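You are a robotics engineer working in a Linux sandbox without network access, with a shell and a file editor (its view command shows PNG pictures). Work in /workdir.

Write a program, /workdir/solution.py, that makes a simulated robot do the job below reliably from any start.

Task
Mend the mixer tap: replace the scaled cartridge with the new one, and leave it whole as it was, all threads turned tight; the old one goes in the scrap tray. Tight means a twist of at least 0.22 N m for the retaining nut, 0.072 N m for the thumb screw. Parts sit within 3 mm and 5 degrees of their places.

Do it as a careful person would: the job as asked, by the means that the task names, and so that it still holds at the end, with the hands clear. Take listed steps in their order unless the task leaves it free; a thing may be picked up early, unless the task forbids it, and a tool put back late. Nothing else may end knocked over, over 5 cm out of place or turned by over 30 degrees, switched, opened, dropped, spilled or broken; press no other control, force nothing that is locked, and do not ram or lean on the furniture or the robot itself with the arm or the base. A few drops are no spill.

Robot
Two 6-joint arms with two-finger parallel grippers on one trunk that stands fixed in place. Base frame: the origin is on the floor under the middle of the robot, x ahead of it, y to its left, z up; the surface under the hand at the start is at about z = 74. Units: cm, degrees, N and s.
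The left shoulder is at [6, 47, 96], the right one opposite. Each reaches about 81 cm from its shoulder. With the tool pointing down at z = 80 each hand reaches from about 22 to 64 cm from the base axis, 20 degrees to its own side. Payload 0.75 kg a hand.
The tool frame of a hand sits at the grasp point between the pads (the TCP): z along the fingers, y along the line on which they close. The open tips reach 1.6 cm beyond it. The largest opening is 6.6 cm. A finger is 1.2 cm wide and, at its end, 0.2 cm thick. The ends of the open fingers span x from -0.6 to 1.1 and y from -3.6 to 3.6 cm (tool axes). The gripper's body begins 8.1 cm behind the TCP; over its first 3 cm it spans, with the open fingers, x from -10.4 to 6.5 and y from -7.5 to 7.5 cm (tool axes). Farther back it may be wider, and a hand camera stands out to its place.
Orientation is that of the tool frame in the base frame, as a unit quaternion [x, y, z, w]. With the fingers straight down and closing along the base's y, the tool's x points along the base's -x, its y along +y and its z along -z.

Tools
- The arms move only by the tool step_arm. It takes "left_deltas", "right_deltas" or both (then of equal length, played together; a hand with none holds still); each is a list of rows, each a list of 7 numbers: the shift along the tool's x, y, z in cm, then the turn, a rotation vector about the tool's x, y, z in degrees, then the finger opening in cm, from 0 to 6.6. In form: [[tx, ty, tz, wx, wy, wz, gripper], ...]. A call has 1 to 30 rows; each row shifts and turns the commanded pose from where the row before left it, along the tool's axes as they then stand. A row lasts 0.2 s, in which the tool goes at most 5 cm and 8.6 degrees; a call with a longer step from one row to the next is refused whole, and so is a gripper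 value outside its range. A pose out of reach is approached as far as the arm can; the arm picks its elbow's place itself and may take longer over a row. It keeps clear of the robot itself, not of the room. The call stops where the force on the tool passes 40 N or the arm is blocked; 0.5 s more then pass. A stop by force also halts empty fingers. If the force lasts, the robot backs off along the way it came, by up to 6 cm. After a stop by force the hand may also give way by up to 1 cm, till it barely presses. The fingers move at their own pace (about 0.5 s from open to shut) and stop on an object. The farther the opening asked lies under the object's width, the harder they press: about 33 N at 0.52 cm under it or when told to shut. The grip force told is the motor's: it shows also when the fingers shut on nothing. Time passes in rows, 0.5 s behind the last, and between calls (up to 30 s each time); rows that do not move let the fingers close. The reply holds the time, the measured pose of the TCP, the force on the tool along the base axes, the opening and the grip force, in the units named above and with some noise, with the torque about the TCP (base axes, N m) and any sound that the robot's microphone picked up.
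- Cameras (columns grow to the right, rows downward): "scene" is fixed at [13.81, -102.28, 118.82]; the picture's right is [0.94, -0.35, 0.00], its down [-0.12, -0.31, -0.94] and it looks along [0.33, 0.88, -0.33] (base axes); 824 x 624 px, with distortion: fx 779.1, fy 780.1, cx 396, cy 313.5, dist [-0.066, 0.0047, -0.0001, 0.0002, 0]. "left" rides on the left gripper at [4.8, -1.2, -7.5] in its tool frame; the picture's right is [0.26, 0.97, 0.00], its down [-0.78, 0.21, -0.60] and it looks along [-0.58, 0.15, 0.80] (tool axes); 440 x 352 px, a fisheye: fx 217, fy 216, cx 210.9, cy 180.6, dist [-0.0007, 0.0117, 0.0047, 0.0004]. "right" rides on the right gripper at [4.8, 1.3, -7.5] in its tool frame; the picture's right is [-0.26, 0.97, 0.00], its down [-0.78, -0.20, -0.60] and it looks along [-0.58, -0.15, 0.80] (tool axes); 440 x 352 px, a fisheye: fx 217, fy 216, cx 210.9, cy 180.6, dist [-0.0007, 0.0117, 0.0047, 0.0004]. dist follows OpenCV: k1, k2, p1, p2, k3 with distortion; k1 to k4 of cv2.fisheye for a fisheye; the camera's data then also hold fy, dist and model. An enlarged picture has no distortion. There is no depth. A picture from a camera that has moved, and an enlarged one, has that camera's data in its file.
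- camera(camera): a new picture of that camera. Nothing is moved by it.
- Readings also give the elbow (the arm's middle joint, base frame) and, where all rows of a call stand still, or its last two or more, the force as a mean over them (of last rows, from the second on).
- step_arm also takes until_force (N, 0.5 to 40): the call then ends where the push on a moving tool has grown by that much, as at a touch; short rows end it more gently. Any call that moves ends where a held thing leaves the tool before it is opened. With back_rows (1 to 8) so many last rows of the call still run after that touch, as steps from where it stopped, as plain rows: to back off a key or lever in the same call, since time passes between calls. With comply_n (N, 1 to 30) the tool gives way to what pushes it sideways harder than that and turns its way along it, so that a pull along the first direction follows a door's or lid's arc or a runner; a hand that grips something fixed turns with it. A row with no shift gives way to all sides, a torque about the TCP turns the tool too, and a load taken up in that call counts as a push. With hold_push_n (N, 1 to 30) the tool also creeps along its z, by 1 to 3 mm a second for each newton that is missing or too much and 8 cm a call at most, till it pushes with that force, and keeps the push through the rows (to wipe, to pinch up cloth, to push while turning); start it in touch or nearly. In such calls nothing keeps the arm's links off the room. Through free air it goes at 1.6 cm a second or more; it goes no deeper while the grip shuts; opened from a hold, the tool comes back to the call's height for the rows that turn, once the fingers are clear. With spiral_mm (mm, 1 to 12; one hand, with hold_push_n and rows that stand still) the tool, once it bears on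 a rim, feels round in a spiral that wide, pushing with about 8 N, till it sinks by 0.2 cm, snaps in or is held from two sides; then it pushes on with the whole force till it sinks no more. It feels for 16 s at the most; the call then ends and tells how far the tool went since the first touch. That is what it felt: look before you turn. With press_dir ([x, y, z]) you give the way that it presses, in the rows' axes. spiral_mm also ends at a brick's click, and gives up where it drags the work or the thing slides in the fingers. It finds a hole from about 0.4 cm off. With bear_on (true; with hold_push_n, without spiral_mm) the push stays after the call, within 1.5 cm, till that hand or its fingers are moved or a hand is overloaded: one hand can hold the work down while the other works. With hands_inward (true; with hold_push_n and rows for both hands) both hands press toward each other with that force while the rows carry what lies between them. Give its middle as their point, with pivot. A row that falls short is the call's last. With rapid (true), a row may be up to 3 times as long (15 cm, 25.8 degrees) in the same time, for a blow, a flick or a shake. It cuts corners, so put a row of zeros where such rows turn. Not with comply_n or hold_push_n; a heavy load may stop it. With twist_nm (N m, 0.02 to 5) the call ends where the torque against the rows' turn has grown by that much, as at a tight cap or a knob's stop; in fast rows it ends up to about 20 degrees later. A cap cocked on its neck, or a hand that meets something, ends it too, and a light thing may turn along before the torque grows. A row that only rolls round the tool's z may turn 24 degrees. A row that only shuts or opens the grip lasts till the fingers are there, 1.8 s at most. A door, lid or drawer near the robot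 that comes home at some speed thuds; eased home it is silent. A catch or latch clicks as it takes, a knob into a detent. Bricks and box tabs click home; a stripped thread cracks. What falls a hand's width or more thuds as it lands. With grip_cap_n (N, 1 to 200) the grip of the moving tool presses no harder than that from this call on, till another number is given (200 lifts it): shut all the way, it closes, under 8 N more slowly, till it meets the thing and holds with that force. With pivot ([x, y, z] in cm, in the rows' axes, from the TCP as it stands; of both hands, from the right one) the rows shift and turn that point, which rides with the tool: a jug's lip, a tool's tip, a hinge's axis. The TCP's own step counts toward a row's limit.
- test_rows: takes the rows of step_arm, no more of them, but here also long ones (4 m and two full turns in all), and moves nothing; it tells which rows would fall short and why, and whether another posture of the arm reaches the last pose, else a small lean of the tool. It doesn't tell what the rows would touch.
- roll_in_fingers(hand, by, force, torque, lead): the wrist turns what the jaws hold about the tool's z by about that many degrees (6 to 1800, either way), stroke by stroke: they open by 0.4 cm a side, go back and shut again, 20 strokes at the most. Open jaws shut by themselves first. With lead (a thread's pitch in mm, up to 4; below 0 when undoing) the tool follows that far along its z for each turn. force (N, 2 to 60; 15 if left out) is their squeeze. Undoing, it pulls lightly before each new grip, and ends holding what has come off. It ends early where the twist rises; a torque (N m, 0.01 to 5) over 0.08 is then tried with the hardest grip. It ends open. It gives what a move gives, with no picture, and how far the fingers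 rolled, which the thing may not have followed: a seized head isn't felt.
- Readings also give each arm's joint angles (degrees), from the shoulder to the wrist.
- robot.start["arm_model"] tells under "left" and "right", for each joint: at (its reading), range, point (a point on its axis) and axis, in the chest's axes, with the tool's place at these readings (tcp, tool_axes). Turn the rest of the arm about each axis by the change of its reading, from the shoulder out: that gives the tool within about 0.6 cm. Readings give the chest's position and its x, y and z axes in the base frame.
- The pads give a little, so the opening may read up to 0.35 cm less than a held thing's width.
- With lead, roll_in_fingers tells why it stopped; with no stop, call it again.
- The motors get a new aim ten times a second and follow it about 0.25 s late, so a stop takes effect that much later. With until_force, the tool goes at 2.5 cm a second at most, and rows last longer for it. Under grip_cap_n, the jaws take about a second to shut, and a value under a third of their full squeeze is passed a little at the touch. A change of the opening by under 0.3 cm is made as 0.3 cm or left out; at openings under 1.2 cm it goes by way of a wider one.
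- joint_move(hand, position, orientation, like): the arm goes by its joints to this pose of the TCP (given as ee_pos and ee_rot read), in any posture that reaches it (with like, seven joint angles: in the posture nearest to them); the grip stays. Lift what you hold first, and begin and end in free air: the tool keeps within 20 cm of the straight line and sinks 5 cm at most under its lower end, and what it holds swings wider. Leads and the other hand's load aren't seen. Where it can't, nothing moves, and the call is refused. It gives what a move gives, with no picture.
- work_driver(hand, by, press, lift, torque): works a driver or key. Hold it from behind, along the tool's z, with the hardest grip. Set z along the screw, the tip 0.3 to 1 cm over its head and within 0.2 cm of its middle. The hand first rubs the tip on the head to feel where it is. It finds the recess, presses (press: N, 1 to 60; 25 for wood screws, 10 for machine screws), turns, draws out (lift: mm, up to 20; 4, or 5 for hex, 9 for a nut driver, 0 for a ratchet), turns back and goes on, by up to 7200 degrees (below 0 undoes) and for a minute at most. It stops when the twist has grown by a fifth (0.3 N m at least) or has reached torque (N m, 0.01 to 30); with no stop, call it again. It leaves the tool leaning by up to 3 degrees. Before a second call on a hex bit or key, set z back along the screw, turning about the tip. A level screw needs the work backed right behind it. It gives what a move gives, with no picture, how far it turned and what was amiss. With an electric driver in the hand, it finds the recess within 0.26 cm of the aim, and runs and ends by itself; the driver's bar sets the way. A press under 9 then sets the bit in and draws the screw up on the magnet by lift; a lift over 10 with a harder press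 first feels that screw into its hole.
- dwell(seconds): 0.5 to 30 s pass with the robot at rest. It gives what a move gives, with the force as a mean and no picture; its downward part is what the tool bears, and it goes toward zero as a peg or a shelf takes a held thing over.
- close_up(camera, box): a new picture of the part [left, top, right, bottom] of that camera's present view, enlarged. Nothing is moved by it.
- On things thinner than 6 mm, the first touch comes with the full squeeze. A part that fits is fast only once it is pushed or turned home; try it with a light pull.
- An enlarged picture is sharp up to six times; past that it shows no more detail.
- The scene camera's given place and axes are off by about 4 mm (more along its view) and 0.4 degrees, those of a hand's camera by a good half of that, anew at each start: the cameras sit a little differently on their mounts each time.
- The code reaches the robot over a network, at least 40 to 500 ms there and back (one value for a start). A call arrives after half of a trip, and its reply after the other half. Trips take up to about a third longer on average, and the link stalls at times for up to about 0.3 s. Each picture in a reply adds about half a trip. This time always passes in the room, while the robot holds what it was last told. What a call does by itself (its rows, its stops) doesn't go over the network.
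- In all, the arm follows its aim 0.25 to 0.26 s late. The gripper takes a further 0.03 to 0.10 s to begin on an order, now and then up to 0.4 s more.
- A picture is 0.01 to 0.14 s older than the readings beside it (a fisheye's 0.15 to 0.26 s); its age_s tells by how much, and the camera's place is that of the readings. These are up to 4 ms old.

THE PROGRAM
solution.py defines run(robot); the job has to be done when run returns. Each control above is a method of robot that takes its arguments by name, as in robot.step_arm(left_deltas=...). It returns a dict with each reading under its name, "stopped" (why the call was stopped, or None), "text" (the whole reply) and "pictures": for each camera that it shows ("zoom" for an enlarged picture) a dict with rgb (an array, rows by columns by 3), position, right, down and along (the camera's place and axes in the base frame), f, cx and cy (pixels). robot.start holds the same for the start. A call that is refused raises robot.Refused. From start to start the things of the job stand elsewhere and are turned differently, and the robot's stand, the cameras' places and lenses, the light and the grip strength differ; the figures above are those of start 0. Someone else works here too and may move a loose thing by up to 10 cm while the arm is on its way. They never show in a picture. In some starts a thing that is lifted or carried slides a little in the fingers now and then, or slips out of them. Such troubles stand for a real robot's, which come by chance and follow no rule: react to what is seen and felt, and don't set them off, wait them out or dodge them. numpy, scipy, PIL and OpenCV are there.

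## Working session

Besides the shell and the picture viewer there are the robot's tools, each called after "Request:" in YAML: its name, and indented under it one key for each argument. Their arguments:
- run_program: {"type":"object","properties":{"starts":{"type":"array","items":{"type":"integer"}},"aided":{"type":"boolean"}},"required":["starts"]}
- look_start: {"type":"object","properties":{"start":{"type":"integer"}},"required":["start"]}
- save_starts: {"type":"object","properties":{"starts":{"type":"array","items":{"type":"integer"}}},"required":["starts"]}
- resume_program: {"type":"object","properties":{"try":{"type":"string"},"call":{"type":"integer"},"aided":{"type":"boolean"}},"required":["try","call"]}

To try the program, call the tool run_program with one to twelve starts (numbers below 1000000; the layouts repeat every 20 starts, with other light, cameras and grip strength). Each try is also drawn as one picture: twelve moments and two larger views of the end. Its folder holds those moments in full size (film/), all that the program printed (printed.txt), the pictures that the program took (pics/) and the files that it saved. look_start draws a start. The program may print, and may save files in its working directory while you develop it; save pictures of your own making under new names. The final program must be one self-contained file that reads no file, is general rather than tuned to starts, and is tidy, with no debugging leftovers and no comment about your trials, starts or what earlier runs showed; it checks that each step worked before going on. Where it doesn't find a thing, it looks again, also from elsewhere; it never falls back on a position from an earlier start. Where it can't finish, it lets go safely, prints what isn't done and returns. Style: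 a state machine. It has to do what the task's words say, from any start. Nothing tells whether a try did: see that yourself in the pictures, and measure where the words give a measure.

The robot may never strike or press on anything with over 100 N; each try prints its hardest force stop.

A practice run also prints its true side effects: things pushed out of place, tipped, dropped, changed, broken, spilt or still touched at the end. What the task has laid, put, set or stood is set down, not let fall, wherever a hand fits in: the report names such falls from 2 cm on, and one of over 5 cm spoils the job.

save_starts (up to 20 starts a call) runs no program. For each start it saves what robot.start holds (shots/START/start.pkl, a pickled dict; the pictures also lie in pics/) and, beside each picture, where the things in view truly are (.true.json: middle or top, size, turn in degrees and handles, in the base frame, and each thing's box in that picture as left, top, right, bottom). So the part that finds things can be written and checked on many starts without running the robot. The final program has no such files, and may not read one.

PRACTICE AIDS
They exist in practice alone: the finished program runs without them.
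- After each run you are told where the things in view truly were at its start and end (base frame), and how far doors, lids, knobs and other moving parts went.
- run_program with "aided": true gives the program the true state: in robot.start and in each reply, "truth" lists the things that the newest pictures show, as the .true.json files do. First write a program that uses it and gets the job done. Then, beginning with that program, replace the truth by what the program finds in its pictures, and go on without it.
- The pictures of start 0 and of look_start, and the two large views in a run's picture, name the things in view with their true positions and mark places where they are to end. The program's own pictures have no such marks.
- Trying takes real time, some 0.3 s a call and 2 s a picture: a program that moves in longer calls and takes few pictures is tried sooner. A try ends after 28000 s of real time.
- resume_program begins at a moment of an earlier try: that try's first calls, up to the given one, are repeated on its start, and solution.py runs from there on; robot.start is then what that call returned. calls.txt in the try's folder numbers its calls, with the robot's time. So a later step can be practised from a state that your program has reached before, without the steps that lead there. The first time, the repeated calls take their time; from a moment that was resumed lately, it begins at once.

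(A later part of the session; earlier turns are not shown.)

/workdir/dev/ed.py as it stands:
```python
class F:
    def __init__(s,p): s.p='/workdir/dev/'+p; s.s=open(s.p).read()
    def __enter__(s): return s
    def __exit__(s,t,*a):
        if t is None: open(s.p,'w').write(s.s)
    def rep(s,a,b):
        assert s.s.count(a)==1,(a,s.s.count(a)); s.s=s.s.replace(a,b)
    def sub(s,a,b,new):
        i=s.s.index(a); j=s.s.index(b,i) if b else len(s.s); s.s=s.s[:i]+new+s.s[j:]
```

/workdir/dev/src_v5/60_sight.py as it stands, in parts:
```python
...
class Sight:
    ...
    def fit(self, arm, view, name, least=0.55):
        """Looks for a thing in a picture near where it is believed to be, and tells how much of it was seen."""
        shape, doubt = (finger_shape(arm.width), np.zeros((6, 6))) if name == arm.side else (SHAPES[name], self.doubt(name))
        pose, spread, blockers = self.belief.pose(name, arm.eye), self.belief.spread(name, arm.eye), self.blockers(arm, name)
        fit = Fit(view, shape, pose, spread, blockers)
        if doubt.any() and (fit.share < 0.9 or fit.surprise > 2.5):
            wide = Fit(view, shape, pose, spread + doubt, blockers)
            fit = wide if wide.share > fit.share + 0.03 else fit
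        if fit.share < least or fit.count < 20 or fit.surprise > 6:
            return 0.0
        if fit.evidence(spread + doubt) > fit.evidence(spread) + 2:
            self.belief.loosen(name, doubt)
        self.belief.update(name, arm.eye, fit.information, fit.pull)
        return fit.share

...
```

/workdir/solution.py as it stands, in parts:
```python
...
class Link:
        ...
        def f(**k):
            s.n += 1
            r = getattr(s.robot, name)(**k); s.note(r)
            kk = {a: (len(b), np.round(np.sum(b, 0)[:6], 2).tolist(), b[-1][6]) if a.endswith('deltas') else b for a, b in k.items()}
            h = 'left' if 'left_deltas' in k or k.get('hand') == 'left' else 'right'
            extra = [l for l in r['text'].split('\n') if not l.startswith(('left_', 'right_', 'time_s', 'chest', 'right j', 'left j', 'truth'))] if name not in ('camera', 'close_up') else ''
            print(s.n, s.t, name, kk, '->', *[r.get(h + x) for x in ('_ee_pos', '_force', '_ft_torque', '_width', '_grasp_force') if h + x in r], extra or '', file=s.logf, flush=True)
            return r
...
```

```bash
cd /workdir/dev; sed -n 361,720p src/70_job.py; cat tail.py; cat build.py
```

```text
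        """Lowers the held part onto the axis of `base` until it is `rest` cm over its seat."""
        part = PARTS[name]
        beneath = self.top() if base == "tap" else [base]
        over_stem = base == "tap" and name in ("nut", "dome")
        clear = CARTRIDGE.seat + SHAPES["new"].corners[:, 2].max() - seat if over_stem else part.depth
        spin = heading(invert(self.pose(base)) @ self.upright(name, (0, 0, 0), roll))
        if part.rolls:
            spin = wrap(heading(self.belief.pose("new", base)), 90) if name == "lever" else 180 * round(spin / 180)

        def tool(height):
            return self.placing(name, self.pose(base) @ shift(z=seat + height) @ turn(z=spin))

        def height():
            return self.belief.pose(name, base)[2, 3] - seat

        def check_held(*also):
            if not self.sight_held(arm, name, also):
                self.askew = True
                raise Setback(f"the {name} sits askew in the fingers")
        self.travel(arm, tool(clear + 2.5) @ shift(x=-3.5))
        check_held()
        self.confirm(arm, *(["tap", beneath[0]] if base == "tap" else beneath))
        self.sight.look(arm, *beneath)
        arm.go(tool(clear + 1.5), pace=1, rest=1)
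        check_held()
        arm.go(tool(clear + 0.8), pace=0.5)
        if over_stem:
            arm.settle(tool(clear + 0.5), 1.6, 0.12)
            arm.go(tool(part.depth + 0.8), pace=0.4, rest=1)
            check_held(*beneath)
        tip = self.belief.local[name][2, 3] + (name == "screw")
        home = rest + min(0.35, (part.depth - rest) / 2)
        for attempt, offset in enumerate([(0, 0), *ring(0.08, 4), *ring(0.16, 6)]):
            aim = shift(*offset) @ tool(0)
            arm.settle(shift(z=(height() if attempt else part.depth) + 0.3) @ aim, tip, 0.04)
            if norm(arm.miss(shift(z=height()) @ aim, tip)[:2]) > 0.3:
                break
            if arm.creep(max(rest, part.depth - 0.7) - height() - 0.1, 5, aim, tip):
                if height() > rest + 0.9:
                    arm.go(shift(z=rest + 0.6 - height()) @ arm.pose, pace=0.3)
                arm.creep(rest - height() - 0.5, 5, tip=tip)
            self.check_move(arm)
            if height() < home:
                return
        raise Setback(f"the {name} does not go on")

    def regrip(self, arm, name, last_joint):
        """Lets go of a threaded part, swings the last joint back above it, and grips it again."""
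        self.belief.local[name] = shift(z=PARTS[name].seat + np.clip(self.proud, 0, PARTS[name].thread.length))
        arm.grip(self.opening_for(name))
        arm.nudge(shift(z=1.2) @ self.grip_pose(name, heading(arm.pose @ DOWN)), 1.6)
        arm.roll(last_joint - arm.joints[5])
        self.check_move(arm)
        self.belief.loosen("tap", [0.04, 0.04, 0, 0, 0, 0.3])
        self.sight.look(arm, "tap", name)
        self.close_on(arm, name)

    def stroke(self, arm, name, angle, **options):
        before = arm.joints[5]
        arm.roll(np.clip(before + angle, -arm.SWING, arm.SWING) - before, **options)
        self.proud -= PARTS[name].thread.pitch * (arm.joints[5] - before) / 360

    def unscrew(self, arm, name):
        """Undoes the gripped part, stroke by stroke, until a light pull lifts it."""
        thread = PARTS[name].thread
        for _ in range(2 * thread.turns + 2):
            self.stroke(arm, name, -360)
            self.check_move(arm)
            if self.proud > thread.length + thread.pitch / 8:
                self.belief.local[name] = shift(z=PARTS[name].seat + thread.length)
                self.belief.loosen(name, [0.03, 0.03, 0.1, 0.5, 0.5, 0])
                if self.pull(arm, name, 6):
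                    self.proud = 0.0
                    return
            self.regrip(arm, name, arm.SWING)
        raise Setback(f"the {name} does not come off")

    def screw_in(self, arm, name):
        """Runs the gripped part down its thread, stroke by stroke, and tightens it."""
        thread = PARTS[name].thread
        for _ in range(2 * thread.turns + 6):
            arm.send([[0, 0, 0.12, 0, 0, 0]])
            angle = 360 * self.proud / thread.pitch + 30 if self.proud > 0 else 120
            self.stroke(arm, name, angle, step=thread.pace, twist_nm=thread.snug)
            if self.proud < thread.pitch / 12 and self.tighten(arm, name):
                self.proud = 0.0
                return
            self.regrip(arm, name, -arm.SWING)
        raise Setback(f"the {name} does not get tight")

    def tighten(self, arm, name):
        """Turns a part on in small steps, reading the twist at rest after each, and tells whether it got tight."""
        thread, twists = PARTS[name].thread, []
        self.regrip(arm, name, min(arm.joints[5], 100))
        for count in range(1, 17):
            arm.send([[0, 0, 0, 0, 0, thread.step], np.zeros(6), np.zeros(6)])
            twists.append(arm.torque[2])
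            if count >= thread.steps and np.mean(twists[-thread.steps:]) > thread.tight:
                return True
            if count > 8 and np.mean(twists[-4:]) < 0.5 * thread.tight:
                break
        return False

    def press_home(self, arm, name):
        """Presses a part on from above with the fingertips, until it is heard to snap."""
        top = self.pose(name)[:3, 3] + (0, 0, SHAPES[name].corners[:, 2].max() + 1.6)
        touch = hand_at(top, heading(arm.pose @ DOWN)) @ shift(x=-0.35)
        arm.go(shift(z=1.2) @ touch, pace=0.8)
        arm.settle(shift(z=0.9) @ touch, 1.6, 0.25)
        arm.grip(PARTS[name].press)
        if arm.width > PARTS[name].press + 0.3:
            raise Setback(f"the fingertips catch the {name}")
        arm.settle(shift(z=0.7) @ touch, 1.6, 0.08)
        if arm.creep(-1.6, 4, touch, 1.6):
            raise Setback(f"the fingertips do not meet the {name}")
        for force in (12, 20, 26, 31):
            arm.press(force)
            if arm.heard.rfind("snap") > arm.heard.rfind("pop"):
                return
        raise Setback(f"the {name} does not snap on")

    def inspect(self, arm, name):
        """Checks, from other sides too if need be, that the last part sits in its place."""
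        for swing in (50, -50, None):
            if self.sight.look(arm, name, also=["new"] * (name in ("nut", "dome"))):
                return
            if swing:
                self.travel(arm, self.over_tap(PARTS[name].seat + PARTS[name].hold + 4.5, swing))
                self.sight.look(arm, "tap")
        self.stack.pop()
        raise self.missing(name, "is not in its place")

    def lever_angle(self, arm):
        """Measures how far the lever, which has some play on its stem, is turned from the spout."""
        self.belief.loosen("lever", [0, 0, 0, 0, 0, 3])
        self.travel(arm, hand_at(self.pose("tap")[:3, 3] + (0, 0, 23), heading(self.pose("tap")) + 90))
        self.confirm(arm, "tap", "lever")
        if not self.sight.look(arm, "lever"):
            raise Setback("the lever was not made out")
        return heading(self.belief.pose("lever", "tap"))


class Job:
    """The state machine: each state does one step, checks it, and names the next."""
    PATIENCE = 12

    def __init__(self, robot):
        self.cell = Cell(robot)
        self.calibrated = self.scrapped = self.loose = False
        self.setbacks = 0

    def run(self):
        state = self.survey
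        while state:
            state = self.attempt(state)

    def attempt(self, state):
        try:
            return state()
        except Setback as setback:
            print(f"{state.__name__}: {setback}")
            self.setbacks += 1
            return self.recover if self.setbacks <= self.PATIENCE else self.give_up

    def recover(self):
        cell = self.cell
        for arm in (cell.right, cell.left):
            cell.back_off(arm)
        return self.resume

    def resume(self):
        """Finds what has gone missing, and goes on from where things stand."""
        cell, things = self.cell, self.cell.sight.things
        if "tap" not in things:
            cell.park(cell.left)
            cell.find_tap()
        if not self.calibrated:
            return self.calibrate
        if not {"tray", "holder", "scrap"} <= cell.sight.things:
            return self.survey_trays
        if self.lost():
            return self.retrieve
        in_hand = cell.held(cell.right)
        if "old" in cell.stack:
            return self.put_aside if in_hand else self.take_off
        if not self.scrapped:
            return self.hand_over if in_hand else self.scrap if cell.held(cell.left) else self.take_over
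        if in_hand:
            return self.put_aside if cell.askew else self.fit
        return self.fasten if self.loose else self.straighten if cell.stack == MENDED else self.fetch

    def lost(self):
        return [name for name in PARTS if name not in self.cell.sight.things and not (name == "old" and self.scrapped)]

    def retrieve(self):
        cell, name = self.cell, self.lost()[0]
        arm, other = (cell.left, cell.right) if name == "old" and cell.pose(name)[1, 3] > -8 else (cell.right, cell.left)
        cell.park(other)
        cell.find_part(arm, name)
        return self.resume

    def survey(self):
        cell, arm = self.cell, self.cell.right
        cell.belief.put("tray", None, shift(40, -42, TABLE_Z) @ turn(z=-90), np.ones(6))
        cell.belief.put("scrap", None, shift(38, 20, TABLE_Z), np.ones(6))
        cell.belief.put("tap", None, shift(40, -10, TABLE_Z), np.ones(6))
        cell.sight.search(arm, arm.lens, "tray", cell.pose("tray"), 22)
        cell.park(cell.left)
        cell.find_tap(arm.lens)
        return self.calibrate

    def calibrate(self):
        self.cell.calibrate()
        self.calibrated = True
        return self.survey_trays

    def survey_trays(self):
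        cell = self.cell
        if "scrap" not in cell.sight.things:
            cell.hunt(cell.left, "scrap", cell.last_place("scrap", 0), 22, cell.HIGH)
            cell.park(cell.left)
        if not {"tray", "holder"} <= cell.sight.things:
            cell.find_tray(cell.last_place("tray", 0))
        return self.resume

    def take_off(self):
        cell, arm = self.cell, self.cell.right
        name, part = cell.stack[-1], PARTS[cell.stack[-1]]
        cell.approach(arm, name, arm.bearing(cell.pose("tap")) - arm.SWING + 8 if part.thread else heading(cell.pose("tap")) + 90)
        cell.close_on(arm, name)
        if part.thread:
            cell.unscrew(arm, name)
        elif not cell.pull(arm, name, 15):
            raise Setback(f"the {name} does not come off")
        cell.stack.pop()
        cell.lift(arm, name, part.depth + 0.7)
        return self.hand_over if name == "old" else self.put_aside

    def put_aside(self):
        cell, arm = self.cell, self.cell.right
        name = cell.held(arm)
        if name == "screw":
            cell.mount(arm, name, "holder", HOLDER, -90, 0.0)
            cell.let_go(arm, name)
            cell.aside.add(name)
            cell.withdraw(arm, 3)
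            cell.confirm(arm, name)
        else:
            cell.put_in(arm, name, "tray")
            cell.aside.add(name)
        return self.resume

    def hand_over(self):
        """The right arm cannot reach the scrap tray: it stands the old cartridge where the left one can take it."""
        cell = self.cell
        arm, roll = cell.right, cell.left.bearing(shift(35, 0))
        points = [np.array([x, y, TABLE_Z]) for x in np.arange(cell.NEAREST, 52) for y in range(-12, 12)
                  if arm.lack(hand_at((x, y, 84), 0)) < 0]

        def merit(point):
            return 0.3 * min(point[0], 33) - 3 * max(0, cell.left.lack(hand_at(point + (0, 0, 10), 0)))
        cell.set_down(arm, "old", cell.free_place("old", points, roll, merit))
        return self.take_over

    def take_over(self):
        cell, arm = self.cell, self.cell.left
        cell.park(cell.right)
        place = cell.pose("old")
        cell.view_from(arm, place[:3, 3] + (0, 0, 6), 90, arm.bearing(place))
        cell.sight.look(arm, "tap", "left")
        cell.pick_up(arm, "old", arm.bearing(place))
        return self.scrap

    def scrap(self):
        cell, arm = self.cell, self.cell.left
        cell.put_in(arm, "old", "scrap")
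        self.scrapped = True
        cell.park(arm)
        return self.fetch

    def fetch(self):
        cell, arm = self.cell, self.cell.right
        name = MENDED[len(cell.stack)]
        cell.pick_up(arm, name, 0 if PARTS[name].rolls else -90)
        return self.fit

    def fit(self):
        cell, arm = self.cell, self.cell.right
        name, tap = cell.held(arm), cell.pose("tap")
        part = PARTS[name]
        roll = arm.bearing(tap) if part.thread else heading(tap) + 90
        arm.heard = ""
        cell.mount(arm, name, "tap", part.seat, roll, part.thread.length if part.thread else 0.15 * bool(part.press))
        cell.belief.attach(name, "tap", np.zeros(6))
        cell.stack.append(name)
        cell.proud, self.loose = part.thread.length if part.thread else 0.0, True
        return self.fasten

    def fasten(self):
        cell, arm = self.cell, self.cell.right
        name = cell.stack[-1]
        part = PARTS[name]
        cell.seat(name)
        if arm.opening > 0:
            cell.approach(arm, name, arm.bearing(cell.pose("tap")))
            cell.close_on(arm, name)
        if part.thread:
            cell.screw_in(arm, name)
        arm.grip(cell.opening_for(name))
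        if part.press:
            cell.press_home(arm, name)
        self.loose = False
        cell.withdraw(arm, 1.5 if part.press else 3.5)
        arm.grip(cell.opening_for(name))
        cell.inspect(arm, name)
        return self.resume

    def straighten(self):
        cell, arm = self.cell, self.cell.right
        for _ in range(3):
            angle = cell.lever_angle(arm)
            if abs(angle) < 2.5:
                return self.finish
            cell.approach(arm, "lever", heading(arm.pose @ DOWN))
            cell.close_on(arm, "lever")
            arm.roll(angle, 2)
            arm.grip(cell.opening_for("lever"))
            cell.belief.local["lever"] = cell.belief.local["lever"] @ turn(z=-angle)
            cell.withdraw(arm, 3.5)
        if abs(cell.lever_angle(arm)) > 4:
            raise Setback("the lever does not stay in line with the spout")
        return self.finish

    def finish(self):
        for arm in (self.cell.right, self.cell.left):
            self.cell.park(arm)

    def give_up(self):
        """Sets down what the hands hold, gets them clear, and tells what is left to do."""
        cell = self.cell
        for arm, place in ((cell.right, "tray"), (cell.left, "scrap")):
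            with contextlib.suppress(Setback):
                cell.back_off(arm)
                if cell.held(arm):
                    cell.put_in(arm, cell.held(arm), place)
            with contextlib.suppress(Setback):
                cell.park(arm)
        done = [name for name in cell.stack[:len(cell.stack) - self.loose] if "old" not in cell.stack]
        print("Not done:", *["the old cartridge is not in the scrap tray;"] * (not self.scrapped),
              "not fitted:", ", ".join(name for name in MENDED if name not in done))


def run(robot):
    Job(robot).run()
# ---- dev instrumentation
import traceback, functools, gc, resource
L = None; LIMIT = 2600
def say(*a): print(f'[{L.n} {L.t:.0f}s]', *a, *([time.strftime('%X')] if str(a[0]).startswith(('==', 'EXC')) else []), file=L.out, flush=True)
_fits = []
_Fit0 = Fit.__init__
def _Fit1(s, *a): _Fit0(s, *a); _fits.append(s)
Fit.__init__ = _Fit1
_fit0 = Sight.fit
def _fit1(s, arm, view, name, *a):
    _fits.clear(); r = _fit0(s, arm, view, name, *a)
    f = _fits[-1] if len(_fits) > 1 and _fits[-1].share > _fits[0].share + .03 else _fits[0]
    say('   fit', name, 'OK' if r else 'FAIL', 'n', f.count, 'share', *['%.2f' % g.share for g in _fits], 'sur %.1f' % f.surprise, f.twist)
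    if not hasattr(view, 'tag'):
        view.tag = f'{L.n:03d}_{name}'; view.fits = {}
    if name not in view.fits or view.fits[name].share <= f.share: view.fits[name] = f
    cv2.imwrite(view.tag + '.jpg', overlay(view, view.fits.values(), 1), [1, 85])
    _fits.clear()
    return r
Sight.fit = _fit1
_pic0 = Arm.picture
def _pic1(s, *a):
    gc.collect(); v = _pic0(s, *a)
    open(f'{L.n:03d}.pkl', 'wb').write(dumps(dict(view=v, belief=s.belief, width=s.width, side=s.side, things=set(J.cell.sight.things), truth=L.truth)))
    return v
Arm.picture = _pic1
def _view_get(s): return {k: v for k, v in s.__dict__.items() if k not in ('log', 'light', 'fits', 'tag', 'blurred')}
View.__getstate__ = _view_get
NAMES = dict(old='scaled cartridge', new='new cartridge', nut='retaining nut', dome='dome shroud', lever='mixer lever', screw='thumb screw', cover='screw cover')
def status(a):
    return f'p{a.pose[:3, 3]} F{a.force} Tz {a.torque[2]} q6 {a.joints[5]:.1f} w {a.width} {a.squeeze} {a.stopped or ""} ' + ' '.join(l for l in L.last['text'].split('\n') if 'heard' in l)
def trace(cls, name, after=None, before=False):
    f = getattr(cls, name)
    @functools.wraps(f)
    def g(s, *a, **k):
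        short = [x.side if isinstance(x, Arm) else round(x, 2) if isinstance(x, float) else x for x in a if not isinstance(x, (np.ndarray, View, list))]
        if before: say(name, *short)
        r = f(s, *a, **k)
        if after: say(' ', name, *short, '->', *after(s, a, r))
        return r
    setattr(cls, name, g)
for n in ('approach', 'mount', 'set_down', 'unscrew', 'screw_in', 'tighten', 'hunt', 'find_tray', 'find_tap', 'calibrate'): trace(Cell, n, before=True)
trace(Arm, 'settle', lambda s, a, r: [r, s.miss(a[0], a[1] if len(a) > 1 else 0), 'elbow %.0f' % s.joints[2]])
trace(Arm, 'creep', lambda s, a, r: [r, status(s)])
trace(Arm, 'press', lambda s, a, r: [status(s)])
trace(Cell, 'lever_angle', lambda s, a, r: [r, 'truth', L.truth.get('mixer lever', {}).get('yaw'), L.truth.get('mixer body', {}).get('yaw')])
trace(Arm, 'roll', lambda s, a, r: [status(s)])
trace(Cell, 'close_on', lambda s, a, r: [status(a[0])])
trace(Cell, 'lift', lambda s, a, r: [to_twist(s.belief.local[a[1]] @ DOWN)[:3], s.belief.local[a[1]][:3, 2]])
_look0 = Sight.look
def _look1(s, arm, *names, **k):
    r = _look0(s, arm, *names, **k); n = names[0]; t = L.fresh.get(NAMES.get(n))
    if t: P = s.belief.pose(n); say('   truth', n, t['centre'], t['foot_top_z'], 'yaw', t['yaw'], 'tilt', t['tilt'], '| belief', P[:3, 3], 'yaw %.0f tilt %.1f' % (heading(P), np.degrees(np.arccos(min(1, P[2, 2])))))
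    return r
Sight.look = _look1
def drive(job, state):
    try:
        while state:
            say('== STATE', state.__name__, job.cell.stack, resource.getrusage(0).ru_maxrss // 1024, 'MB')
            open(f'state_{L.n:03d}_{state.__name__}.bin', 'wb').write(dumps((L.n, L.truth, job, state.__name__)))
            state = job.attempt(state)
            if L.t > LIMIT: print('dev time limit'); break
    except Exception as e:
        say('EXC', traceback.format_exc()); print('EXC at', L.n, repr(e))
    print('end', L.n, job.cell.stack); say('== END')
_sb = Setback.__init__
def _sb1(s, *a): _sb(s, *a); say('!! SETBACK', *a, '| truth', {k: (t['centre'], t['yaw'], t['tilt']) for k, t in L.truth.items() if 'centre' in t and 'tilt' in t})
Setback.__init__ = _sb1
_send0 = Arm.send
def _send1(s, rows, **k):
    _send0(s, rows, **k)
    if 'heard' in L.last['text'] or s.stopped: say('  **', s.side, status(s))
    elif len(rows) == 3 and rows[0][5] and not np.any(rows[1]): say('  probe', status(s))
Arm.send = _send1
Job.PATIENCE = 6
def begin(robot):
    global L, J
    L = Link(robot); L.out = open('log.txt', 'w')
    if STATE:
        L.n, tr, J, name = loads(open(STATE, 'rb').read(), L); L.truth = {**tr, **L.truth}; return getattr(J, name)
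    J = Job(L); return J.survey
def run(robot):
    state = begin(robot); drive(J, state)
import sys,glob,base64,os,re
# usage: build.py [tail.py [state.pkl]]
src=''.join(open(f).read() for f in sorted(glob.glob('/workdir/dev/src/*.py')))
open('/workdir/dev/core.py','w').write(src)
if len(sys.argv)>1:
    st=os.path.abspath(sys.argv[2]) if len(sys.argv)>2 else ''
    src+='\nSTATE='+repr(st)+'\n'+open('/workdir/dev/devlib.py').read()+'\n'+open(sys.argv[1]).read()
open('/workdir/solution.py','w').write(src.rstrip('\n')+'\n')
compile(src,'solution.py','exec')
```

```bash
cd /workdir/dev; cp -r src src_v6; python3 - <<'E'
from ed import F
with F('src/60_sight.py') as f:
    f.rep("fit = wide if wide.share > fit.share + 0.03 else fit", "fit = wide if wide.share > fit.share + (0.03 if fit.surprise < 4 else -0.03) else fit")
E
cd /workdir; python3 dev/build.py; cd dev; python3 chk.py; wc /workdir/solution.py
```

```text
long lines []
 1612  8795 77956 /workdir/solution.py
```

Request:
run_program:
  starts: [100,101,102,103,104,105,106,107,108,109,110,111]

```text
start 100: the program ran to its end; ended at 732 s after 409 calls; force stops 0; side effects: none; picture: runs/028_start100/film.png
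truly, at the start (base frame, cm): mixer body middle [39.0, -11.0, 80.7], turned -146.0 degrees; new cartridge middle [55.5, -55.8, 77.7], turned -88.0 degrees; mixer lever middle [38.2, -9.8, 90.7], turned -146.0 degrees; dome shroud middle [40.0, -12.6, 87.8], turned -146.0 degrees; screw cover middle [40.0, -12.6, 92.2], turned -146.0 degrees; scrap top [42.9, 16.4, 74.4], turned -79.0 degrees; scrap tray middle [42.9, 16.4, 75.5], turned -79.0 degrees; brown parts tray middle [47.2, -48.1, 74.8], turned -88.0 degrees
truly, at the end (base frame, cm): mixer body middle [39.0, -11.0, 80.7], turned -146.0 degrees; new cartridge middle [55.5, -55.8, 77.7], turned -88.0 degrees; mixer lever middle [47.3, -44.6, 75.9], turned -180.0 degrees; retaining nut middle [40.0, -12.6, 87.8], turned 61.0 degrees; dome shroud middle [42.9, -54.3, 75.7], turned -180.0 degrees; thumb screw middle [55.4, -39.3, 75.6], turned 82.0 degrees; screw cover middle [42.4, -42.0, 75.1], turned -179.0 degrees; scaled cartridge middle [40.0, -12.6, 87.7], turned -147.0 degrees; scrap top [42.9, 16.4, 74.4], turned -79.0 degrees; scrap tray middle [42.9, 16.4, 75.5], turned -79.0 degrees; brown parts tray middle [47.2, -48.1, 74.8], turned -88.0 degrees
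take_off: the nut left the fingers
retrieve: the nut was not found
retrieve: the nut was not found
retrieve: the nut was not found
retrieve: the nut was not found
retrieve: the nut was not found
retrieve: the nut was not found
retrieve: the nut was not found
retrieve: the nut was not found
retrieve: the nut was not found
retrieve: the nut was not found
retrieve: the nut was not found
retrieve: the nut was not found
Not done: the old cartridge is not in the scrap tray; not fitted: new, nut, dome, lever, screw, cover

start 101: the program ran to its end; ended at 1301 s after 750 calls; force stops 0; side effects: none; picture: runs/028_start101/film.png
truly, at the start (base frame, cm): mixer body middle [40.0, -13.9, 80.7], turned -102.0 degrees; new cartridge middle [49.6, -63.2, 77.7], turned -85.0 degrees; mixer lever middle [38.6, -13.6, 90.7], turned -102.0 degrees; dome shroud middle [41.9, -14.3, 87.8], turned -102.0 degrees; screw cover middle [41.9, -14.3, 92.2], turned -102.0 degrees; scrap top [35.3, 8.7, 74.4], turned -87.0 degrees; scrap tray middle [35.3, 8.7, 75.5], turned -87.0 degrees; tap leaflet middle [67.6, -28.2, 87.3], turned -92.0 degrees
truly, at the end (base frame, cm): mixer body middle [39.8, -13.9, 80.7], turned -102.0 degrees; mixer lever middle [38.4, -13.6, 90.7], turned -101.0 degrees; dome shroud middle [41.7, -14.2, 87.8], turned -100.0 degrees; screw cover middle [41.7, -14.2, 92.2], turned -103.0 degrees; scaled cartridge middle [35.5, 7.4, 77.7], turned -144.0 degrees; scrap top [35.3, 8.7, 74.4], turned -87.0 degrees; brown parts tray middle [41.0, -55.9, 74.8], turned -85.0 degrees; scrap tray middle [35.3, 8.7, 75.5], turned -87.0 degrees; tap leaflet middle [67.6, -28.2, 87.3], turned -92.0 degrees

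start 102: the program ran to its end; ended at 1130 s after 701 calls; force stops 0; side effects: none; picture: runs/028_start102/film.png
truly, at the start (base frame, cm): mixer body middle [37.7, 0.2, 80.7], turned -95.0 degrees; new cartridge middle [48.0, -47.1, 77.7], turned -105.0 degrees; mixer lever middle [36.3, 0.3, 90.7], turned -95.0 degrees; dome shroud middle [39.6, 0.0, 87.8], turned -95.0 degrees; screw cover middle [39.6, 0.0, 92.2], turned -95.0 degrees; scrap top [39.2, 26.3, 74.4], turned -111.0 degrees; scrap tray middle [39.2, 26.3, 75.5], turned -111.0 degrees; brown parts tray middle [42.3, -37.4, 74.8], turned -105.0 degrees
truly, at the end (base frame, cm): mixer body middle [37.8, 0.0, 80.7], turned -97.0 degrees; new cartridge middle [39.8, -0.2, 87.7], turned -97.0 degrees; mixer lever middle [36.5, 0.2, 90.7], turned -97.0 degrees; dome shroud middle [39.7, -0.2, 87.8], turned -97.0 degrees; screw cover middle [39.7, -0.2, 92.2], turned -97.0 degrees; scaled cartridge middle [38.8, 24.9, 77.7], turned -122.0 degrees; scrap top [39.2, 26.3, 74.4], turned -111.0 degrees; scrap tray middle [39.2, 26.3, 75.5], turned -111.0 degrees; brown parts tray middle [42.3, -37.3, 74.8], turned -105.0 degrees

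start 103: the program ran to its end; ended at 1153 s after 685 calls; force stops 0; side effects: none; picture: runs/028_start103/film.png
truly, at the start (base frame, cm): mixer body middle [41.6, -12.6, 80.7], turned -159.0 degrees; new cartridge middle [53.4, -53.6, 77.7], turned -87.0 degrees; mixer lever middle [41.1, -11.3, 90.7], turned -159.0 degrees; dome shroud middle [42.3, -14.4, 87.8], turned -159.0 degrees; screw cover middle [42.3, -14.4, 92.2], turned -159.0 degrees; scrap top [45.0, 18.3, 74.4], turned -62.0 degrees; scrap tray middle [45.0, 18.3, 75.5], turned -62.0 degrees; brown parts tray middle [44.9, -46.1, 74.8], turned -87.0 degrees
truly, at the end (base frame, cm): mixer body middle [41.6, -12.6, 80.7], turned -159.0 degrees; mixer lever middle [41.2, -11.3, 90.7], turned -160.0 degrees; dome shroud middle [42.3, -14.4, 87.8], turned -159.0 degrees; screw cover middle [42.3, -14.4, 92.2], turned -160.0 degrees; scaled cartridge middle [45.6, 16.9, 77.7], turned -127.0 degrees; scrap top [45.0, 18.2, 74.4], turned -62.0 degrees; brown parts tray middle [45.0, -46.2, 74.8], turned -87.0 degrees; scrap tray middle [45.0, 18.2, 75.5], turned -62.0 degrees
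take_over: the old is not where it was

start 104: the program ran to its end; ended at 1073 s after 655 calls; force stops 0; side effects: none; picture: runs/028_start104/film.png
truly, at the start (base frame, cm): mixer body middle [37.9, -12.7, 80.7], turned -132.0 degrees; new cartridge middle [44.9, -57.7, 77.7], turned -94.0 degrees; mixer lever middle [36.9, -11.8, 90.7], turned -132.0 degrees; dome shroud middle [39.4, -14.0, 87.8], turned -132.0 degrees; screw cover middle [39.4, -14.0, 92.2], turned -132.0 degrees; scrap top [35.8, 18.0, 74.4], turned -105.0 degrees; scrap tray middle [35.8, 18.0, 75.5], turned -105.0 degrees; brown parts tray middle [37.5, -49.1, 74.8], turned -94.0 degrees
truly, at the end (base frame, cm): mixer body middle [37.9, -12.7, 80.7], turned -132.0 degrees; new cartridge middle [39.4, -14.0, 87.7], turned -133.0 degrees; mixer lever middle [37.0, -11.8, 90.7], turned -133.0 degrees; dome shroud middle [39.4, -14.0, 87.8], turned -133.0 degrees; screw cover middle [39.4, -14.0, 92.2], turned -130.0 degrees; scaled cartridge middle [35.6, 16.6, 77.7], turned -136.0 degrees; scrap top [35.8, 18.0, 74.4], turned -105.0 degrees; brown parts tray middle [37.7, -49.1, 74.8], turned -94.0 degrees; scrap tray middle [35.8, 18.0, 75.5], turned -105.0 degrees

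start 105: the program ran to its end; ended at 1305 s after 694 calls; force stops 0; side effects: none; picture: runs/028_start105/film.png
truly, at the start (base frame, cm): mixer body middle [42.7, -7.4, 80.7], turned -175.0 degrees; new cartridge middle [44.7, -59.0, 77.7], turned -100.0 degrees; mixer lever middle [42.5, -6.0, 90.7], turned -175.0 degrees; dome shroud middle [42.9, -9.4, 87.8], turned -175.0 degrees; screw cover middle [42.9, -9.4, 92.2], turned -175.0 degrees; scrap top [36.2, 16.2, 74.4], turned -87.0 degrees; scrap tray middle [36.2, 16.2, 75.5], turned -87.0 degrees; tap leaflet middle [66.3, -18.2, 87.3], turned -94.0 degrees
truly, at the end (base frame, cm): mixer body middle [42.6, -7.6, 80.7], turned -176.0 degrees; mixer lever middle [42.6, -6.2, 90.7], turned -177.0 degrees; dome shroud middle [42.8, -9.5, 87.8], turned -176.0 degrees; screw cover middle [42.8, -9.5, 92.2], turned -180.0 degrees; scaled cartridge middle [36.3, 14.8, 77.7], turned -136.0 degrees; scrap top [36.2, 16.2, 74.4], turned -87.0 degrees; brown parts tray middle [38.4, -49.7, 74.8], turned -101.0 degrees; scrap tray middle [36.2, 16.2, 75.5], turned -87.0 degrees
fit: the new left the fingers

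start 106: the program ran to its end; ended at 1138 s after 691 calls; force stops 0; side effects: none; picture: runs/028_start106/film.png
truly, at the start (base frame, cm): mixer body middle [37.5, -9.4, 80.7], turned -142.0 degrees; new cartridge middle [44.3, -52.3, 77.7], turned -107.0 degrees; mixer lever middle [36.7, -8.3, 90.7], turned -142.0 degrees; dome shroud middle [38.7, -10.9, 87.8], turned -142.0 degrees; screw cover middle [38.7, -10.9, 92.2], turned -142.0 degrees; scrap top [34.4, 20.6, 74.4], turned -94.0 degrees; scrap tray middle [34.4, 20.6, 75.5], turned -94.0 degrees
truly, at the end (base frame, cm): mixer body middle [37.5, -9.4, 80.7], turned -142.0 degrees; mixer lever middle [36.7, -8.4, 90.7], turned -142.0 degrees; dome shroud middle [38.7, -11.0, 87.8], turned -141.0 degrees; screw cover middle [38.7, -11.0, 92.2], turned -140.0 degrees; scaled cartridge middle [34.3, 19.1, 77.7], turned -133.0 degrees; scrap top [34.4, 20.6, 74.4], turned -94.0 degrees; brown parts tray middle [39.2, -42.2, 74.8], turned -107.0 degrees; scrap tray middle [34.4, 20.6, 75.5], turned -94.0 degrees; powder drawer middle [31.0, 28.6, 62.7], turned -90.0 degrees
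truly, parts that move: brown carton front bottom flap turns from 90 (shut) to 0 (open) degrees: 0 at the start, 0 to 0 on the way, 0 at the end; brown carton left bottom flap turns from 90 (shut) to 0 (open) degrees: 0 at the start, 0 to 0 on the way, 0 at the end; brown carton left wall turns from 90 (shut) to 0 (open) degrees: 2 at the start, 2 to 2 on the way, 2 at the end; brown carton left top flap turns from 90 (shut) to 0 (open) degrees: 0 at the start, 0 to 0 on the way, 0 at the end

start 107: the program ran to its end; ended at 1106 s after 695 calls; force stops 0; side effects: none; picture: runs/028_start107/film.png
truly, at the start (base frame, cm): mixer body middle [44.1, -7.9, 80.7], turned -153.0 degrees; new cartridge middle [43.8, -47.0, 77.7], turned -98.0 degrees; mixer lever middle [43.4, -6.7, 90.7], turned -153.0 degrees; dome shroud middle [44.9, -9.7, 87.8], turned -153.0 degrees; screw cover middle [44.9, -9.7, 92.2], turned -153.0 degrees; scrap top [36.3, 25.1, 74.4], turned -100.0 degrees; scrap tray middle [36.3, 25.1, 75.5], turned -100.0 degrees; brown parts tray middle [37.1, -37.9, 74.8], turned -98.0 degrees
truly, at the end (base frame, cm): mixer body middle [44.1, -8.0, 80.7], turned -153.0 degrees; new cartridge middle [44.9, -9.7, 87.7], turned -154.0 degrees; mixer lever middle [43.4, -6.7, 90.7], turned -154.0 degrees; dome shroud middle [44.9, -9.7, 87.8], turned -153.0 degrees; screw cover middle [44.9, -9.7, 92.2], turned -153.0 degrees; scaled cartridge middle [36.2, 23.6, 77.7], turned -127.0 degrees; scrap top [36.3, 25.1, 74.4], turned -100.0 degrees; brown parts tray middle [37.9, -37.8, 74.8], turned -99.0 degrees; scrap tray middle [36.3, 25.1, 75.5], turned -100.0 degrees

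start 108: the program ran to its end; ended at 1168 s after 744 calls; force stops 0; side effects: none; picture: runs/028_start108/film.png
truly, at the start (base frame, cm): mixer body middle [37.8, -6.8, 80.7], turned -124.0 degrees; new cartridge middle [50.3, -53.6, 77.7], turned -86.0 degrees; mixer lever middle [36.6, -6.0, 90.7], turned -124.0 degrees; dome shroud middle [39.4, -7.9, 87.8], turned -124.0 degrees; screw cover middle [39.4, -7.9, 92.2], turned -124.0 degrees; scrap top [35.2, 20.2, 74.4], turned -80.0 degrees; scrap tray middle [35.2, 20.2, 75.5], turned -80.0 degrees
truly, at the end (base frame, cm): mixer body middle [37.8, -6.9, 80.7], turned -124.0 degrees; new cartridge middle [39.5, -7.9, 87.7], turned -127.0 degrees; mixer lever middle [36.8, -6.0, 90.7], turned -127.0 degrees; dome shroud middle [39.4, -8.0, 87.8], turned 145.0 degrees; screw cover middle [39.4, -8.0, 92.2], turned -126.0 degrees; scaled cartridge middle [35.5, 18.8, 77.7], turned -133.0 degrees; scrap top [35.2, 20.2, 74.4], turned -80.0 degrees; scrap tray middle [35.2, 20.2, 75.5], turned -80.0 degrees; brown parts tray middle [42.1, -46.0, 74.8], turned -87.0 degrees
fetch: the dome is not where it was

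start 109: the program ran to its end; ended at 1051 s after 707 calls; force stops 0; side effects: none; picture: runs/028_start109/film.png
truly, at the start (base frame, cm): mixer body middle [37.3, -11.9, 80.7], turned -160.0 degrees; new cartridge middle [51.8, -50.9, 77.7], turned -91.0 degrees; mixer lever middle [36.9, -10.6, 90.7], turned -160.0 degrees; dome shroud middle [38.0, -13.7, 87.8], turned -160.0 degrees; screw cover middle [38.0, -13.7, 92.2], turned -160.0 degrees; scrap top [38.2, 26.3, 74.4], turned -73.0 degrees; scrap tray middle [38.2, 26.3, 75.5], turned -73.0 degrees; brown parts tray middle [43.9, -42.7, 74.8], turned -91.0 degrees
truly, at the end (base frame, cm): mixer body middle [37.3, -11.9, 80.7], turned -160.0 degrees; mixer lever middle [36.8, -10.6, 90.7], turned -159.0 degrees; dome shroud middle [38.0, -13.7, 87.8], turned -160.0 degrees; screw cover middle [38.0, -13.7, 92.2], turned -162.0 degrees; scaled cartridge middle [38.7, 25.0, 77.7], turned -121.0 degrees; scrap top [38.2, 26.3, 74.4], turned -73.0 degrees; scrap tray middle [38.2, 26.3, 75.5], turned -73.0 degrees; brown parts tray middle [43.9, -42.8, 74.8], turned -91.0 degrees
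fit: the lever left the fingers

start 110: the program ran to its end; ended at 1184 s after 684 calls; force stops 0; side effects: none; picture: runs/028_start110/film.png
truly, at the start (base frame, cm): mixer body middle [35.1, -4.1, 80.7], turned -118.0 degrees; new cartridge middle [52.6, -51.1, 77.7], turned -93.0 degrees; mixer lever middle [33.9, -3.5, 90.7], turned -118.0 degrees; dome shroud middle [36.8, -5.1, 87.8], turned -118.0 degrees; screw cover middle [36.8, -5.1, 92.2], turned -118.0 degrees; scrap top [40.2, 20.1, 74.4], turned -75.0 degrees; scrap tray middle [40.2, 20.1, 75.5], turned -75.0 degrees; brown parts tray middle [45.0, -42.7, 74.8], turned -93.0 degrees
truly, at the end (base frame, cm): mixer body middle [35.1, -4.1, 80.7], turned -118.0 degrees; new cartridge middle [36.8, -5.1, 87.7], turned -118.0 degrees; mixer lever middle [33.9, -3.5, 90.7], turned -118.0 degrees; dome shroud middle [36.8, -5.1, 87.8], turned -120.0 degrees; screw cover middle [36.8, -5.1, 92.2], turned -116.0 degrees; scaled cartridge middle [40.8, 18.5, 77.7], turned -126.0 degrees; scrap top [40.2, 20.1, 74.4], turned -75.0 degrees; scrap tray middle [40.2, 20.1, 75.5], turned -75.0 degrees; brown parts tray middle [45.2, -42.6, 74.8], turned -93.0 degrees

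start 111: the program ran to its end; ended at 1343 s after 656 calls; force stops 0; side effects: none; picture: runs/028_start111/film.png
truly, at the start (base frame, cm): mixer body middle [38.2, -19.8, 80.7], turned -88.0 degrees; new cartridge middle [50.5, -59.2, 77.7], turned -99.0 degrees; mixer lever middle [36.8, -19.9, 90.7], turned -88.0 degrees; dome shroud middle [40.2, -19.7, 87.8], turned -88.0 degrees; screw cover middle [40.2, -19.7, 92.2], turned -88.0 degrees; scrap top [39.0, 17.9, 74.4], turned -74.0 degrees; scrap tray middle [39.0, 17.9, 75.5], turned -74.0 degrees; brown parts tray middle [43.9, -50.0, 74.8], turned -99.0 degrees
truly, at the end (base frame, cm): mixer body middle [38.3, -19.8, 80.7], turned -88.0 degrees; mixer lever middle [36.9, -19.8, 90.7], turned -87.0 degrees; dome shroud middle [40.2, -19.7, 87.8], turned -87.0 degrees; screw cover middle [40.2, -19.7, 92.2], turned -96.0 degrees; scaled cartridge middle [39.2, 16.8, 77.7], turned -131.0 degrees; scrap top [39.0, 17.9, 74.4], turned -74.0 degrees; scrap tray middle [39.0, 17.9, 75.5], turned -74.0 degrees; brown parts tray middle [44.0, -50.0, 74.8], turned -99.0 degrees
fetch: the nut is not where it was
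```

```bash
cd /workdir; ls runs | tail -15; ls runs/028_start100 | head -30; cat runs/028_start100/printed.txt | head; grep -n "" runs/028_start100/calls.txt | sed -n 215,275p | cut -c1-220
```

```text
027_start50
027_start51
027_start52
028_start100
028_start101
028_start102
028_start103
028_start104
028_start105
028_start106
028_start107
028_start108
028_start109
028_start110
028_start111
calls.txt
film
film.png
pics
printed.txt
solution.py
take_off: the nut left the fingers
retrieve: the nut was not found
retrieve: the nut was not found
retrieve: the nut was not found
retrieve: the nut was not found
retrieve: the nut was not found
retrieve: the nut was not found
retrieve: the nut was not found
retrieve: the nut was not found
retrieve: the nut was not found
215:215 346.6 s step_arm
216:216 347.6 s step_arm
217:217 349.1 s step_arm
218:218 350.1 s step_arm
219:219 351.1 s step_arm
220:220 352.1 s step_arm
221:221 353.2 s step_arm
222:222 354.2 s step_arm
223:223 355.2 s step_arm
224:224 357.7 s step_arm
225:225 358.5 s step_arm
226:226 359.8 s step_arm
227:227 366.6 s step_arm
228:228 366.7 s close_up
229:229 371.1 s step_arm
230:230 371.2 s close_up
231:231 379.2 s step_arm
232:232 379.4 s close_up
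233:233 384.7 s step_arm
234:234 384.8 s close_up
235:235 386.4 s step_arm
236:236 387.4 s step_arm
237:237 388.4 s step_arm
238:238 389.4 s step_arm
239:239 392.0 s step_arm
240:240 392.8 s step_arm
241:241 394.2 s step_arm
242:242 396.1 s step_arm
243:243 396.3 s close_up
244:244 400.6 s step_arm
245:245 400.8 s close_up
246:246 409.1 s step_arm
247:247 409.2 s close_up
248:248 414.4 s step_arm
249:249 414.5 s close_up
250:250 416.1 s step_arm
251:251 417.1 s step_arm
252:252 418.1 s step_arm
253:253 419.1 s step_arm
254:254 420.1 s step_arm
255:255 422.7 s step_arm
256:256 423.5 s step_arm
257:257 424.5 s step_arm
258:258 426.6 s step_arm
259:259 426.7 s close_up
260:260 431.1 s step_arm
261:261 431.2 s close_up
262:262 439.3 s step_arm
263:263 439.4 s close_up
264:264 444.1 s step_arm
265:265 444.3 s close_up
266:266 445.8 s step_arm
267:267 446.8 s step_arm
268:268 447.8 s step_arm
269:269 448.8 s step_arm
270:270 451.4 s step_arm
271:271 452.2 s step_arm
272:272 453.4 s step_arm
273:273 455.4 s step_arm
274:274 455.5 s close_up
275:275 459.9 s step_arm
```

View /workdir/runs/028_start100/film.png

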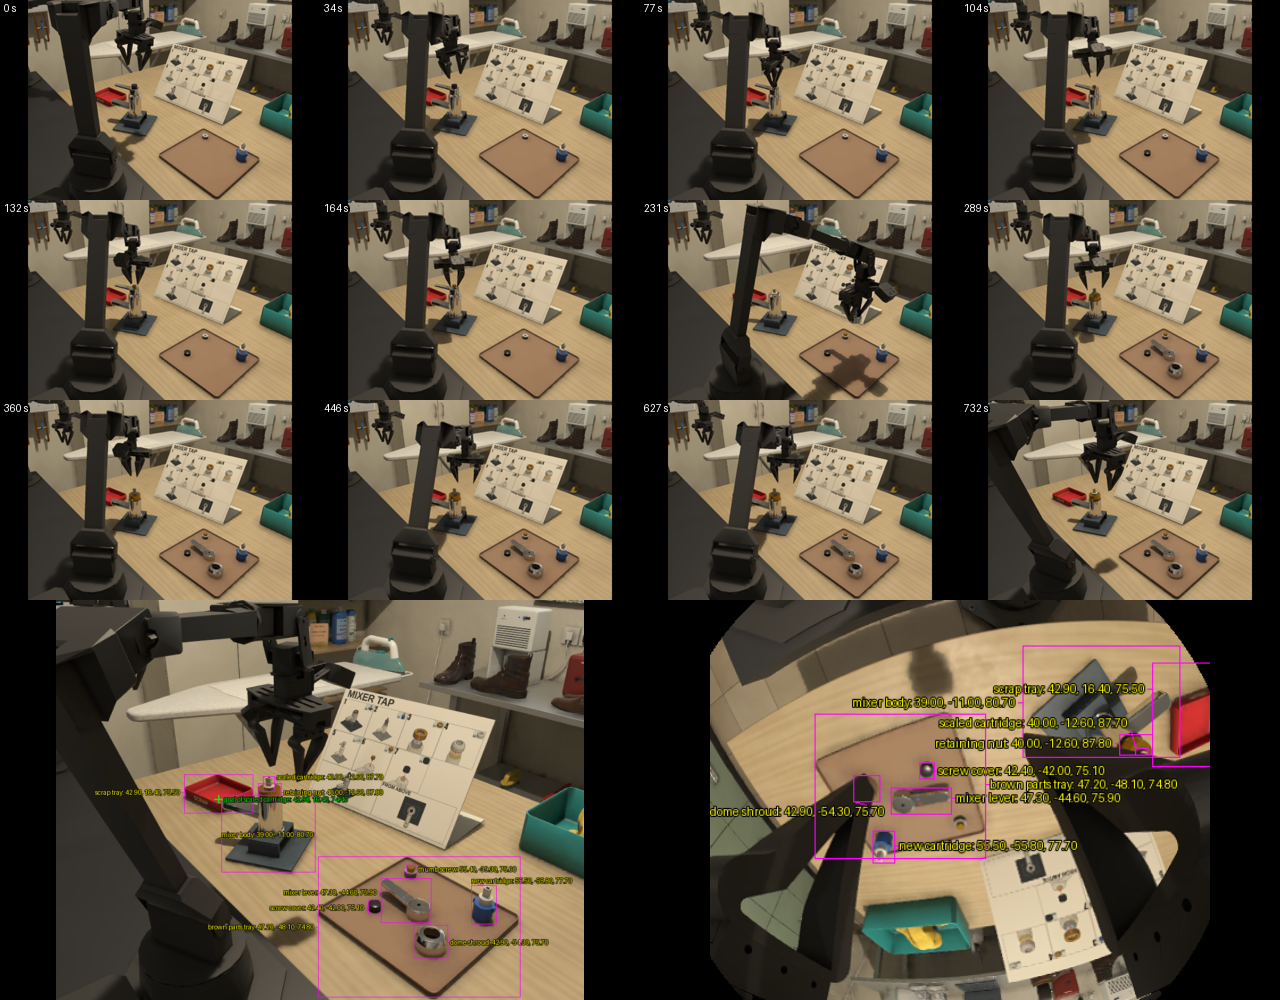

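```bash
cd /workdir; sed -n 185,228p runs/028_start100/calls.txt | tr '\n' ';' ; ls runs/028_start100/pics | grep png | tr '\n' ' '; cat dev/mont.py; cat dev/devlib.py
```

```text
185 297.8 s step_arm;186 299.4 s step_arm;187 302.8 s step_arm;188 303.8 s step_arm;189 304.8 s step_arm;190 308.4 s step_arm;191 308.5 s close_up;192 310.4 s step_arm;193 311.4 s step_arm;194 312.5 s step_arm;195 313.6 s step_arm;196 315.1 s step_arm;197 318.6 s step_arm;198 319.4 s step_arm;199 320.4 s step_arm;200 324.0 s step_arm;201 324.1 s close_up;202 325.6 s step_arm;203 326.6 s step_arm;204 328.1 s step_arm;205 331.6 s step_arm;206 332.6 s step_arm;207 333.5 s step_arm;208 336.9 s step_arm;209 337.1 s close_up;210 338.6 s step_arm;211 339.7 s step_arm;212 341.2 s step_arm;213 344.6 s step_arm;214 345.6 s step_arm;215 346.6 s step_arm;216 347.6 s step_arm;217 349.1 s step_arm;218 350.1 s step_arm;219 351.1 s step_arm;220 352.1 s step_arm;221 353.2 s step_arm;222 354.2 s step_arm;223 355.2 s step_arm;224 357.7 s step_arm;225 358.5 s step_arm;226 359.8 s step_arm;227 366.6 s step_arm;228 366.7 s close_up;000_left.png 000_right.png 000_scene.png 004_zoom.png 007_zoom.png 008_zoom.png 011_zoom.png 012_zoom.png 016_zoom.png 017_zoom.png 020_zoom.png 021_zoom.png 023_left.png 027_right.png 028_zoom.png 032_zoom.png 033_zoom.png 045_zoom.png 048_zoom.png 049_zoom.png 052_zoom.png 062_zoom.png 065_zoom.png 066_zoom.png 080_zoom.png 090_zoom.png 100_zoom.png 109_zoom.png 123_zoom.png 127_zoom.png 128_zoom.png 129_zoom.png 131_zoom.png 148_zoom.png 150_zoom.png 151_zoom.png 162_zoom.png 165_zoom.png 166_zoom.png 168_zoom.png 178_zoom.png 180_zoom.png 181_zoom.png 191_zoom.png 193_zoom.png 194_zoom.png 197_zoom.png 206_zoom.png 209_zoom.png 210_zoom.png 224_zoom.png 235_zoom.png 243_zoom.png 264_zoom.png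 266_zoom.png 269_zoom.png 271_zoom.png 280_zoom.png 283_zoom.png 285_zoom.png 287_zoom.png 298_zoom.png 300_zoom.png 302_zoom.png 304_zoom.png 314_zoom.png 316_zoom.png 318_zoom.png 321_zoom.png 331_zoom.png 333_zoom.png 335_zoom.png 338_zoom.png 346_zoom.png 348_zoom.png 350_zoom.png 353_zoom.png 360_zoom.png 362_zoom.png 364_zoom.png 367_zoom.png 376_zoom.png 378_zoom.png 380_zoom.png 383_zoom.png 394_zoom.png 396_zoom.png 398_zoom.png 401_zoom.png 410_zoom.png 412_zoom.png 414_zoom.png 416_zoom.png 426_zoom.png 428_zoom.png 430_zoom.png 432_zoom.png 442_zoom.png 444_zoom.png 446_zoom.png 448_zoom.png import sys,cv2,numpy as np
out,cols,size=sys.argv[1],int(sys.argv[2]),int(sys.argv[3])
ims=[]
for f in sys.argv[4:]:
    im=cv2.imread(f); k=size/max(im.shape[:2]); im=cv2.resize(im,None,fx=k,fy=k,interpolation=cv2.INTER_AREA if k<1 else cv2.INTER_CUBIC)
    cv2.putText(im,f.split('/')[-1][:-4],(3,14),0,0.5,(0,255,255),1)
    ims.append(im)
H=max(i.shape[0] for i in ims);W=max(i.shape[1] for i in ims)
ims=[cv2.copyMakeBorder(i,0,H-i.shape[0],0,W-i.shape[1],0) for i in ims]
while len(ims)%cols: ims.append(ims[0]*0)
cv2.imwrite(out,np.vstack([np.hstack(ims[i:i+cols]) for i in range(0,len(ims),cols)]),[1,92])
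import pickle, base64, zlib, io, sys, time, copy
np.set_printoptions(precision=2, suppress=True, linewidth=200)
class Link:
    """counts calls and logs them"""
    def __init__(s, robot, n=0):
        s.robot, s.n, s.start, s.Refused, s.t = robot, n, robot.start, robot.Refused, 0
        s.truth = {}; s.last = {}; s.logf = open('calls_log.txt', 'w'); s.pic=None
        s.note(robot.start)
    def note(s, r):
        s.fresh = {t['name']: t for t in r.get('truth', []) or []}; s.truth.update(s.fresh)
        s.last.update({k: v for k, v in r.items() if k != 'pictures'})
        s.t = r.get('time_s', s.t)
        if r.get('pictures'): s.pic=list(r['pictures'].values())[0]
    def __getattr__(s, name):
        if name.startswith('__'): raise AttributeError(name)
        def f(**k):
            s.n += 1
            r = getattr(s.robot, name)(**k); s.note(r)
            kk = {a: (len(b), np.round(np.sum(b, 0)[:6], 2).tolist(), b[-1][6]) if a.endswith('deltas') else b for a, b in k.items()}
            h = 'left' if 'left_deltas' in k or k.get('hand') == 'left' else 'right'
            extra = [l for l in r['text'].split('\n') if not l.startswith(('left_', 'right_', 'time_s', 'chest', 'right j', 'left j', 'truth'))] if name not in ('camera', 'close_up') else ''
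            print(s.n, s.t, name, kk, '->', *[r.get(h + x) for x in ('_ee_pos', '_force', '_ft_torque', '_width', '_grasp_force') if h + x in r], extra or '', file=s.logf, flush=True)
            return r
        return f
class _P(pickle.Pickler):
    def persistent_id(s, o):
        if isinstance(o, Link): return 'link'
        if isinstance(o, type) and globals().get(o.__name__) is o: return 'cls:' + o.__name__
def dumps(o):
    b = io.BytesIO(); _P(b).dump(o); return zlib.compress(b.getvalue())
def loads(b, link=None):
    class U(pickle.Unpickler):
        def persistent_load(s, i): return link if i == 'link' else globals()[i[4:]]
    return U(io.BytesIO(zlib.decompress(b))).load()
def _view_get(s): return {k: v for k, v in s.__dict__.items() if k not in ('log', 'light', 'blurred')}
def _view_set(s, d): s.__dict__.update(d); s.light = s.rgb.astype(np.float32) + 12; s.blurred = {}
View.__getstate__, View.__setstate__ = _view_get, _view_set
def overlay(view, fits, k=2):
    im = cv2.resize(view.rgb[:, :, ::-1], None, fx=k, fy=k, interpolation=cv2.INTER_CUBIC)
    def dot(u, c, r=14):
        if np.abs(u).max() < 3000: cv2.circle(im, tuple(((u + .5) * k * 16 - 8).astype(int).tolist()), r, c, -1, cv2.LINE_AA, 4)
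    for f in fits:
        if not f.count: continue
        at = f.trace()[0]
        for i, u in enumerate(at): dot(u, (0, 255, 0) if len(f.good) == len(at) and f.good[i] else (255, 0, 255) if len(f.good) == len(at) else (255, 255, 0), 14)
    return im
```

```bash
cd /workdir/runs/028_start100/pics; python3 /workdir/dev/mont.py /tmp/m.jpg 4 330 209_zoom.png 210_zoom.png 224_zoom.png 235_zoom.png 243_zoom.png 264_zoom.png 266_zoom.png 269_zoom.png
```

```text
(no output)
```

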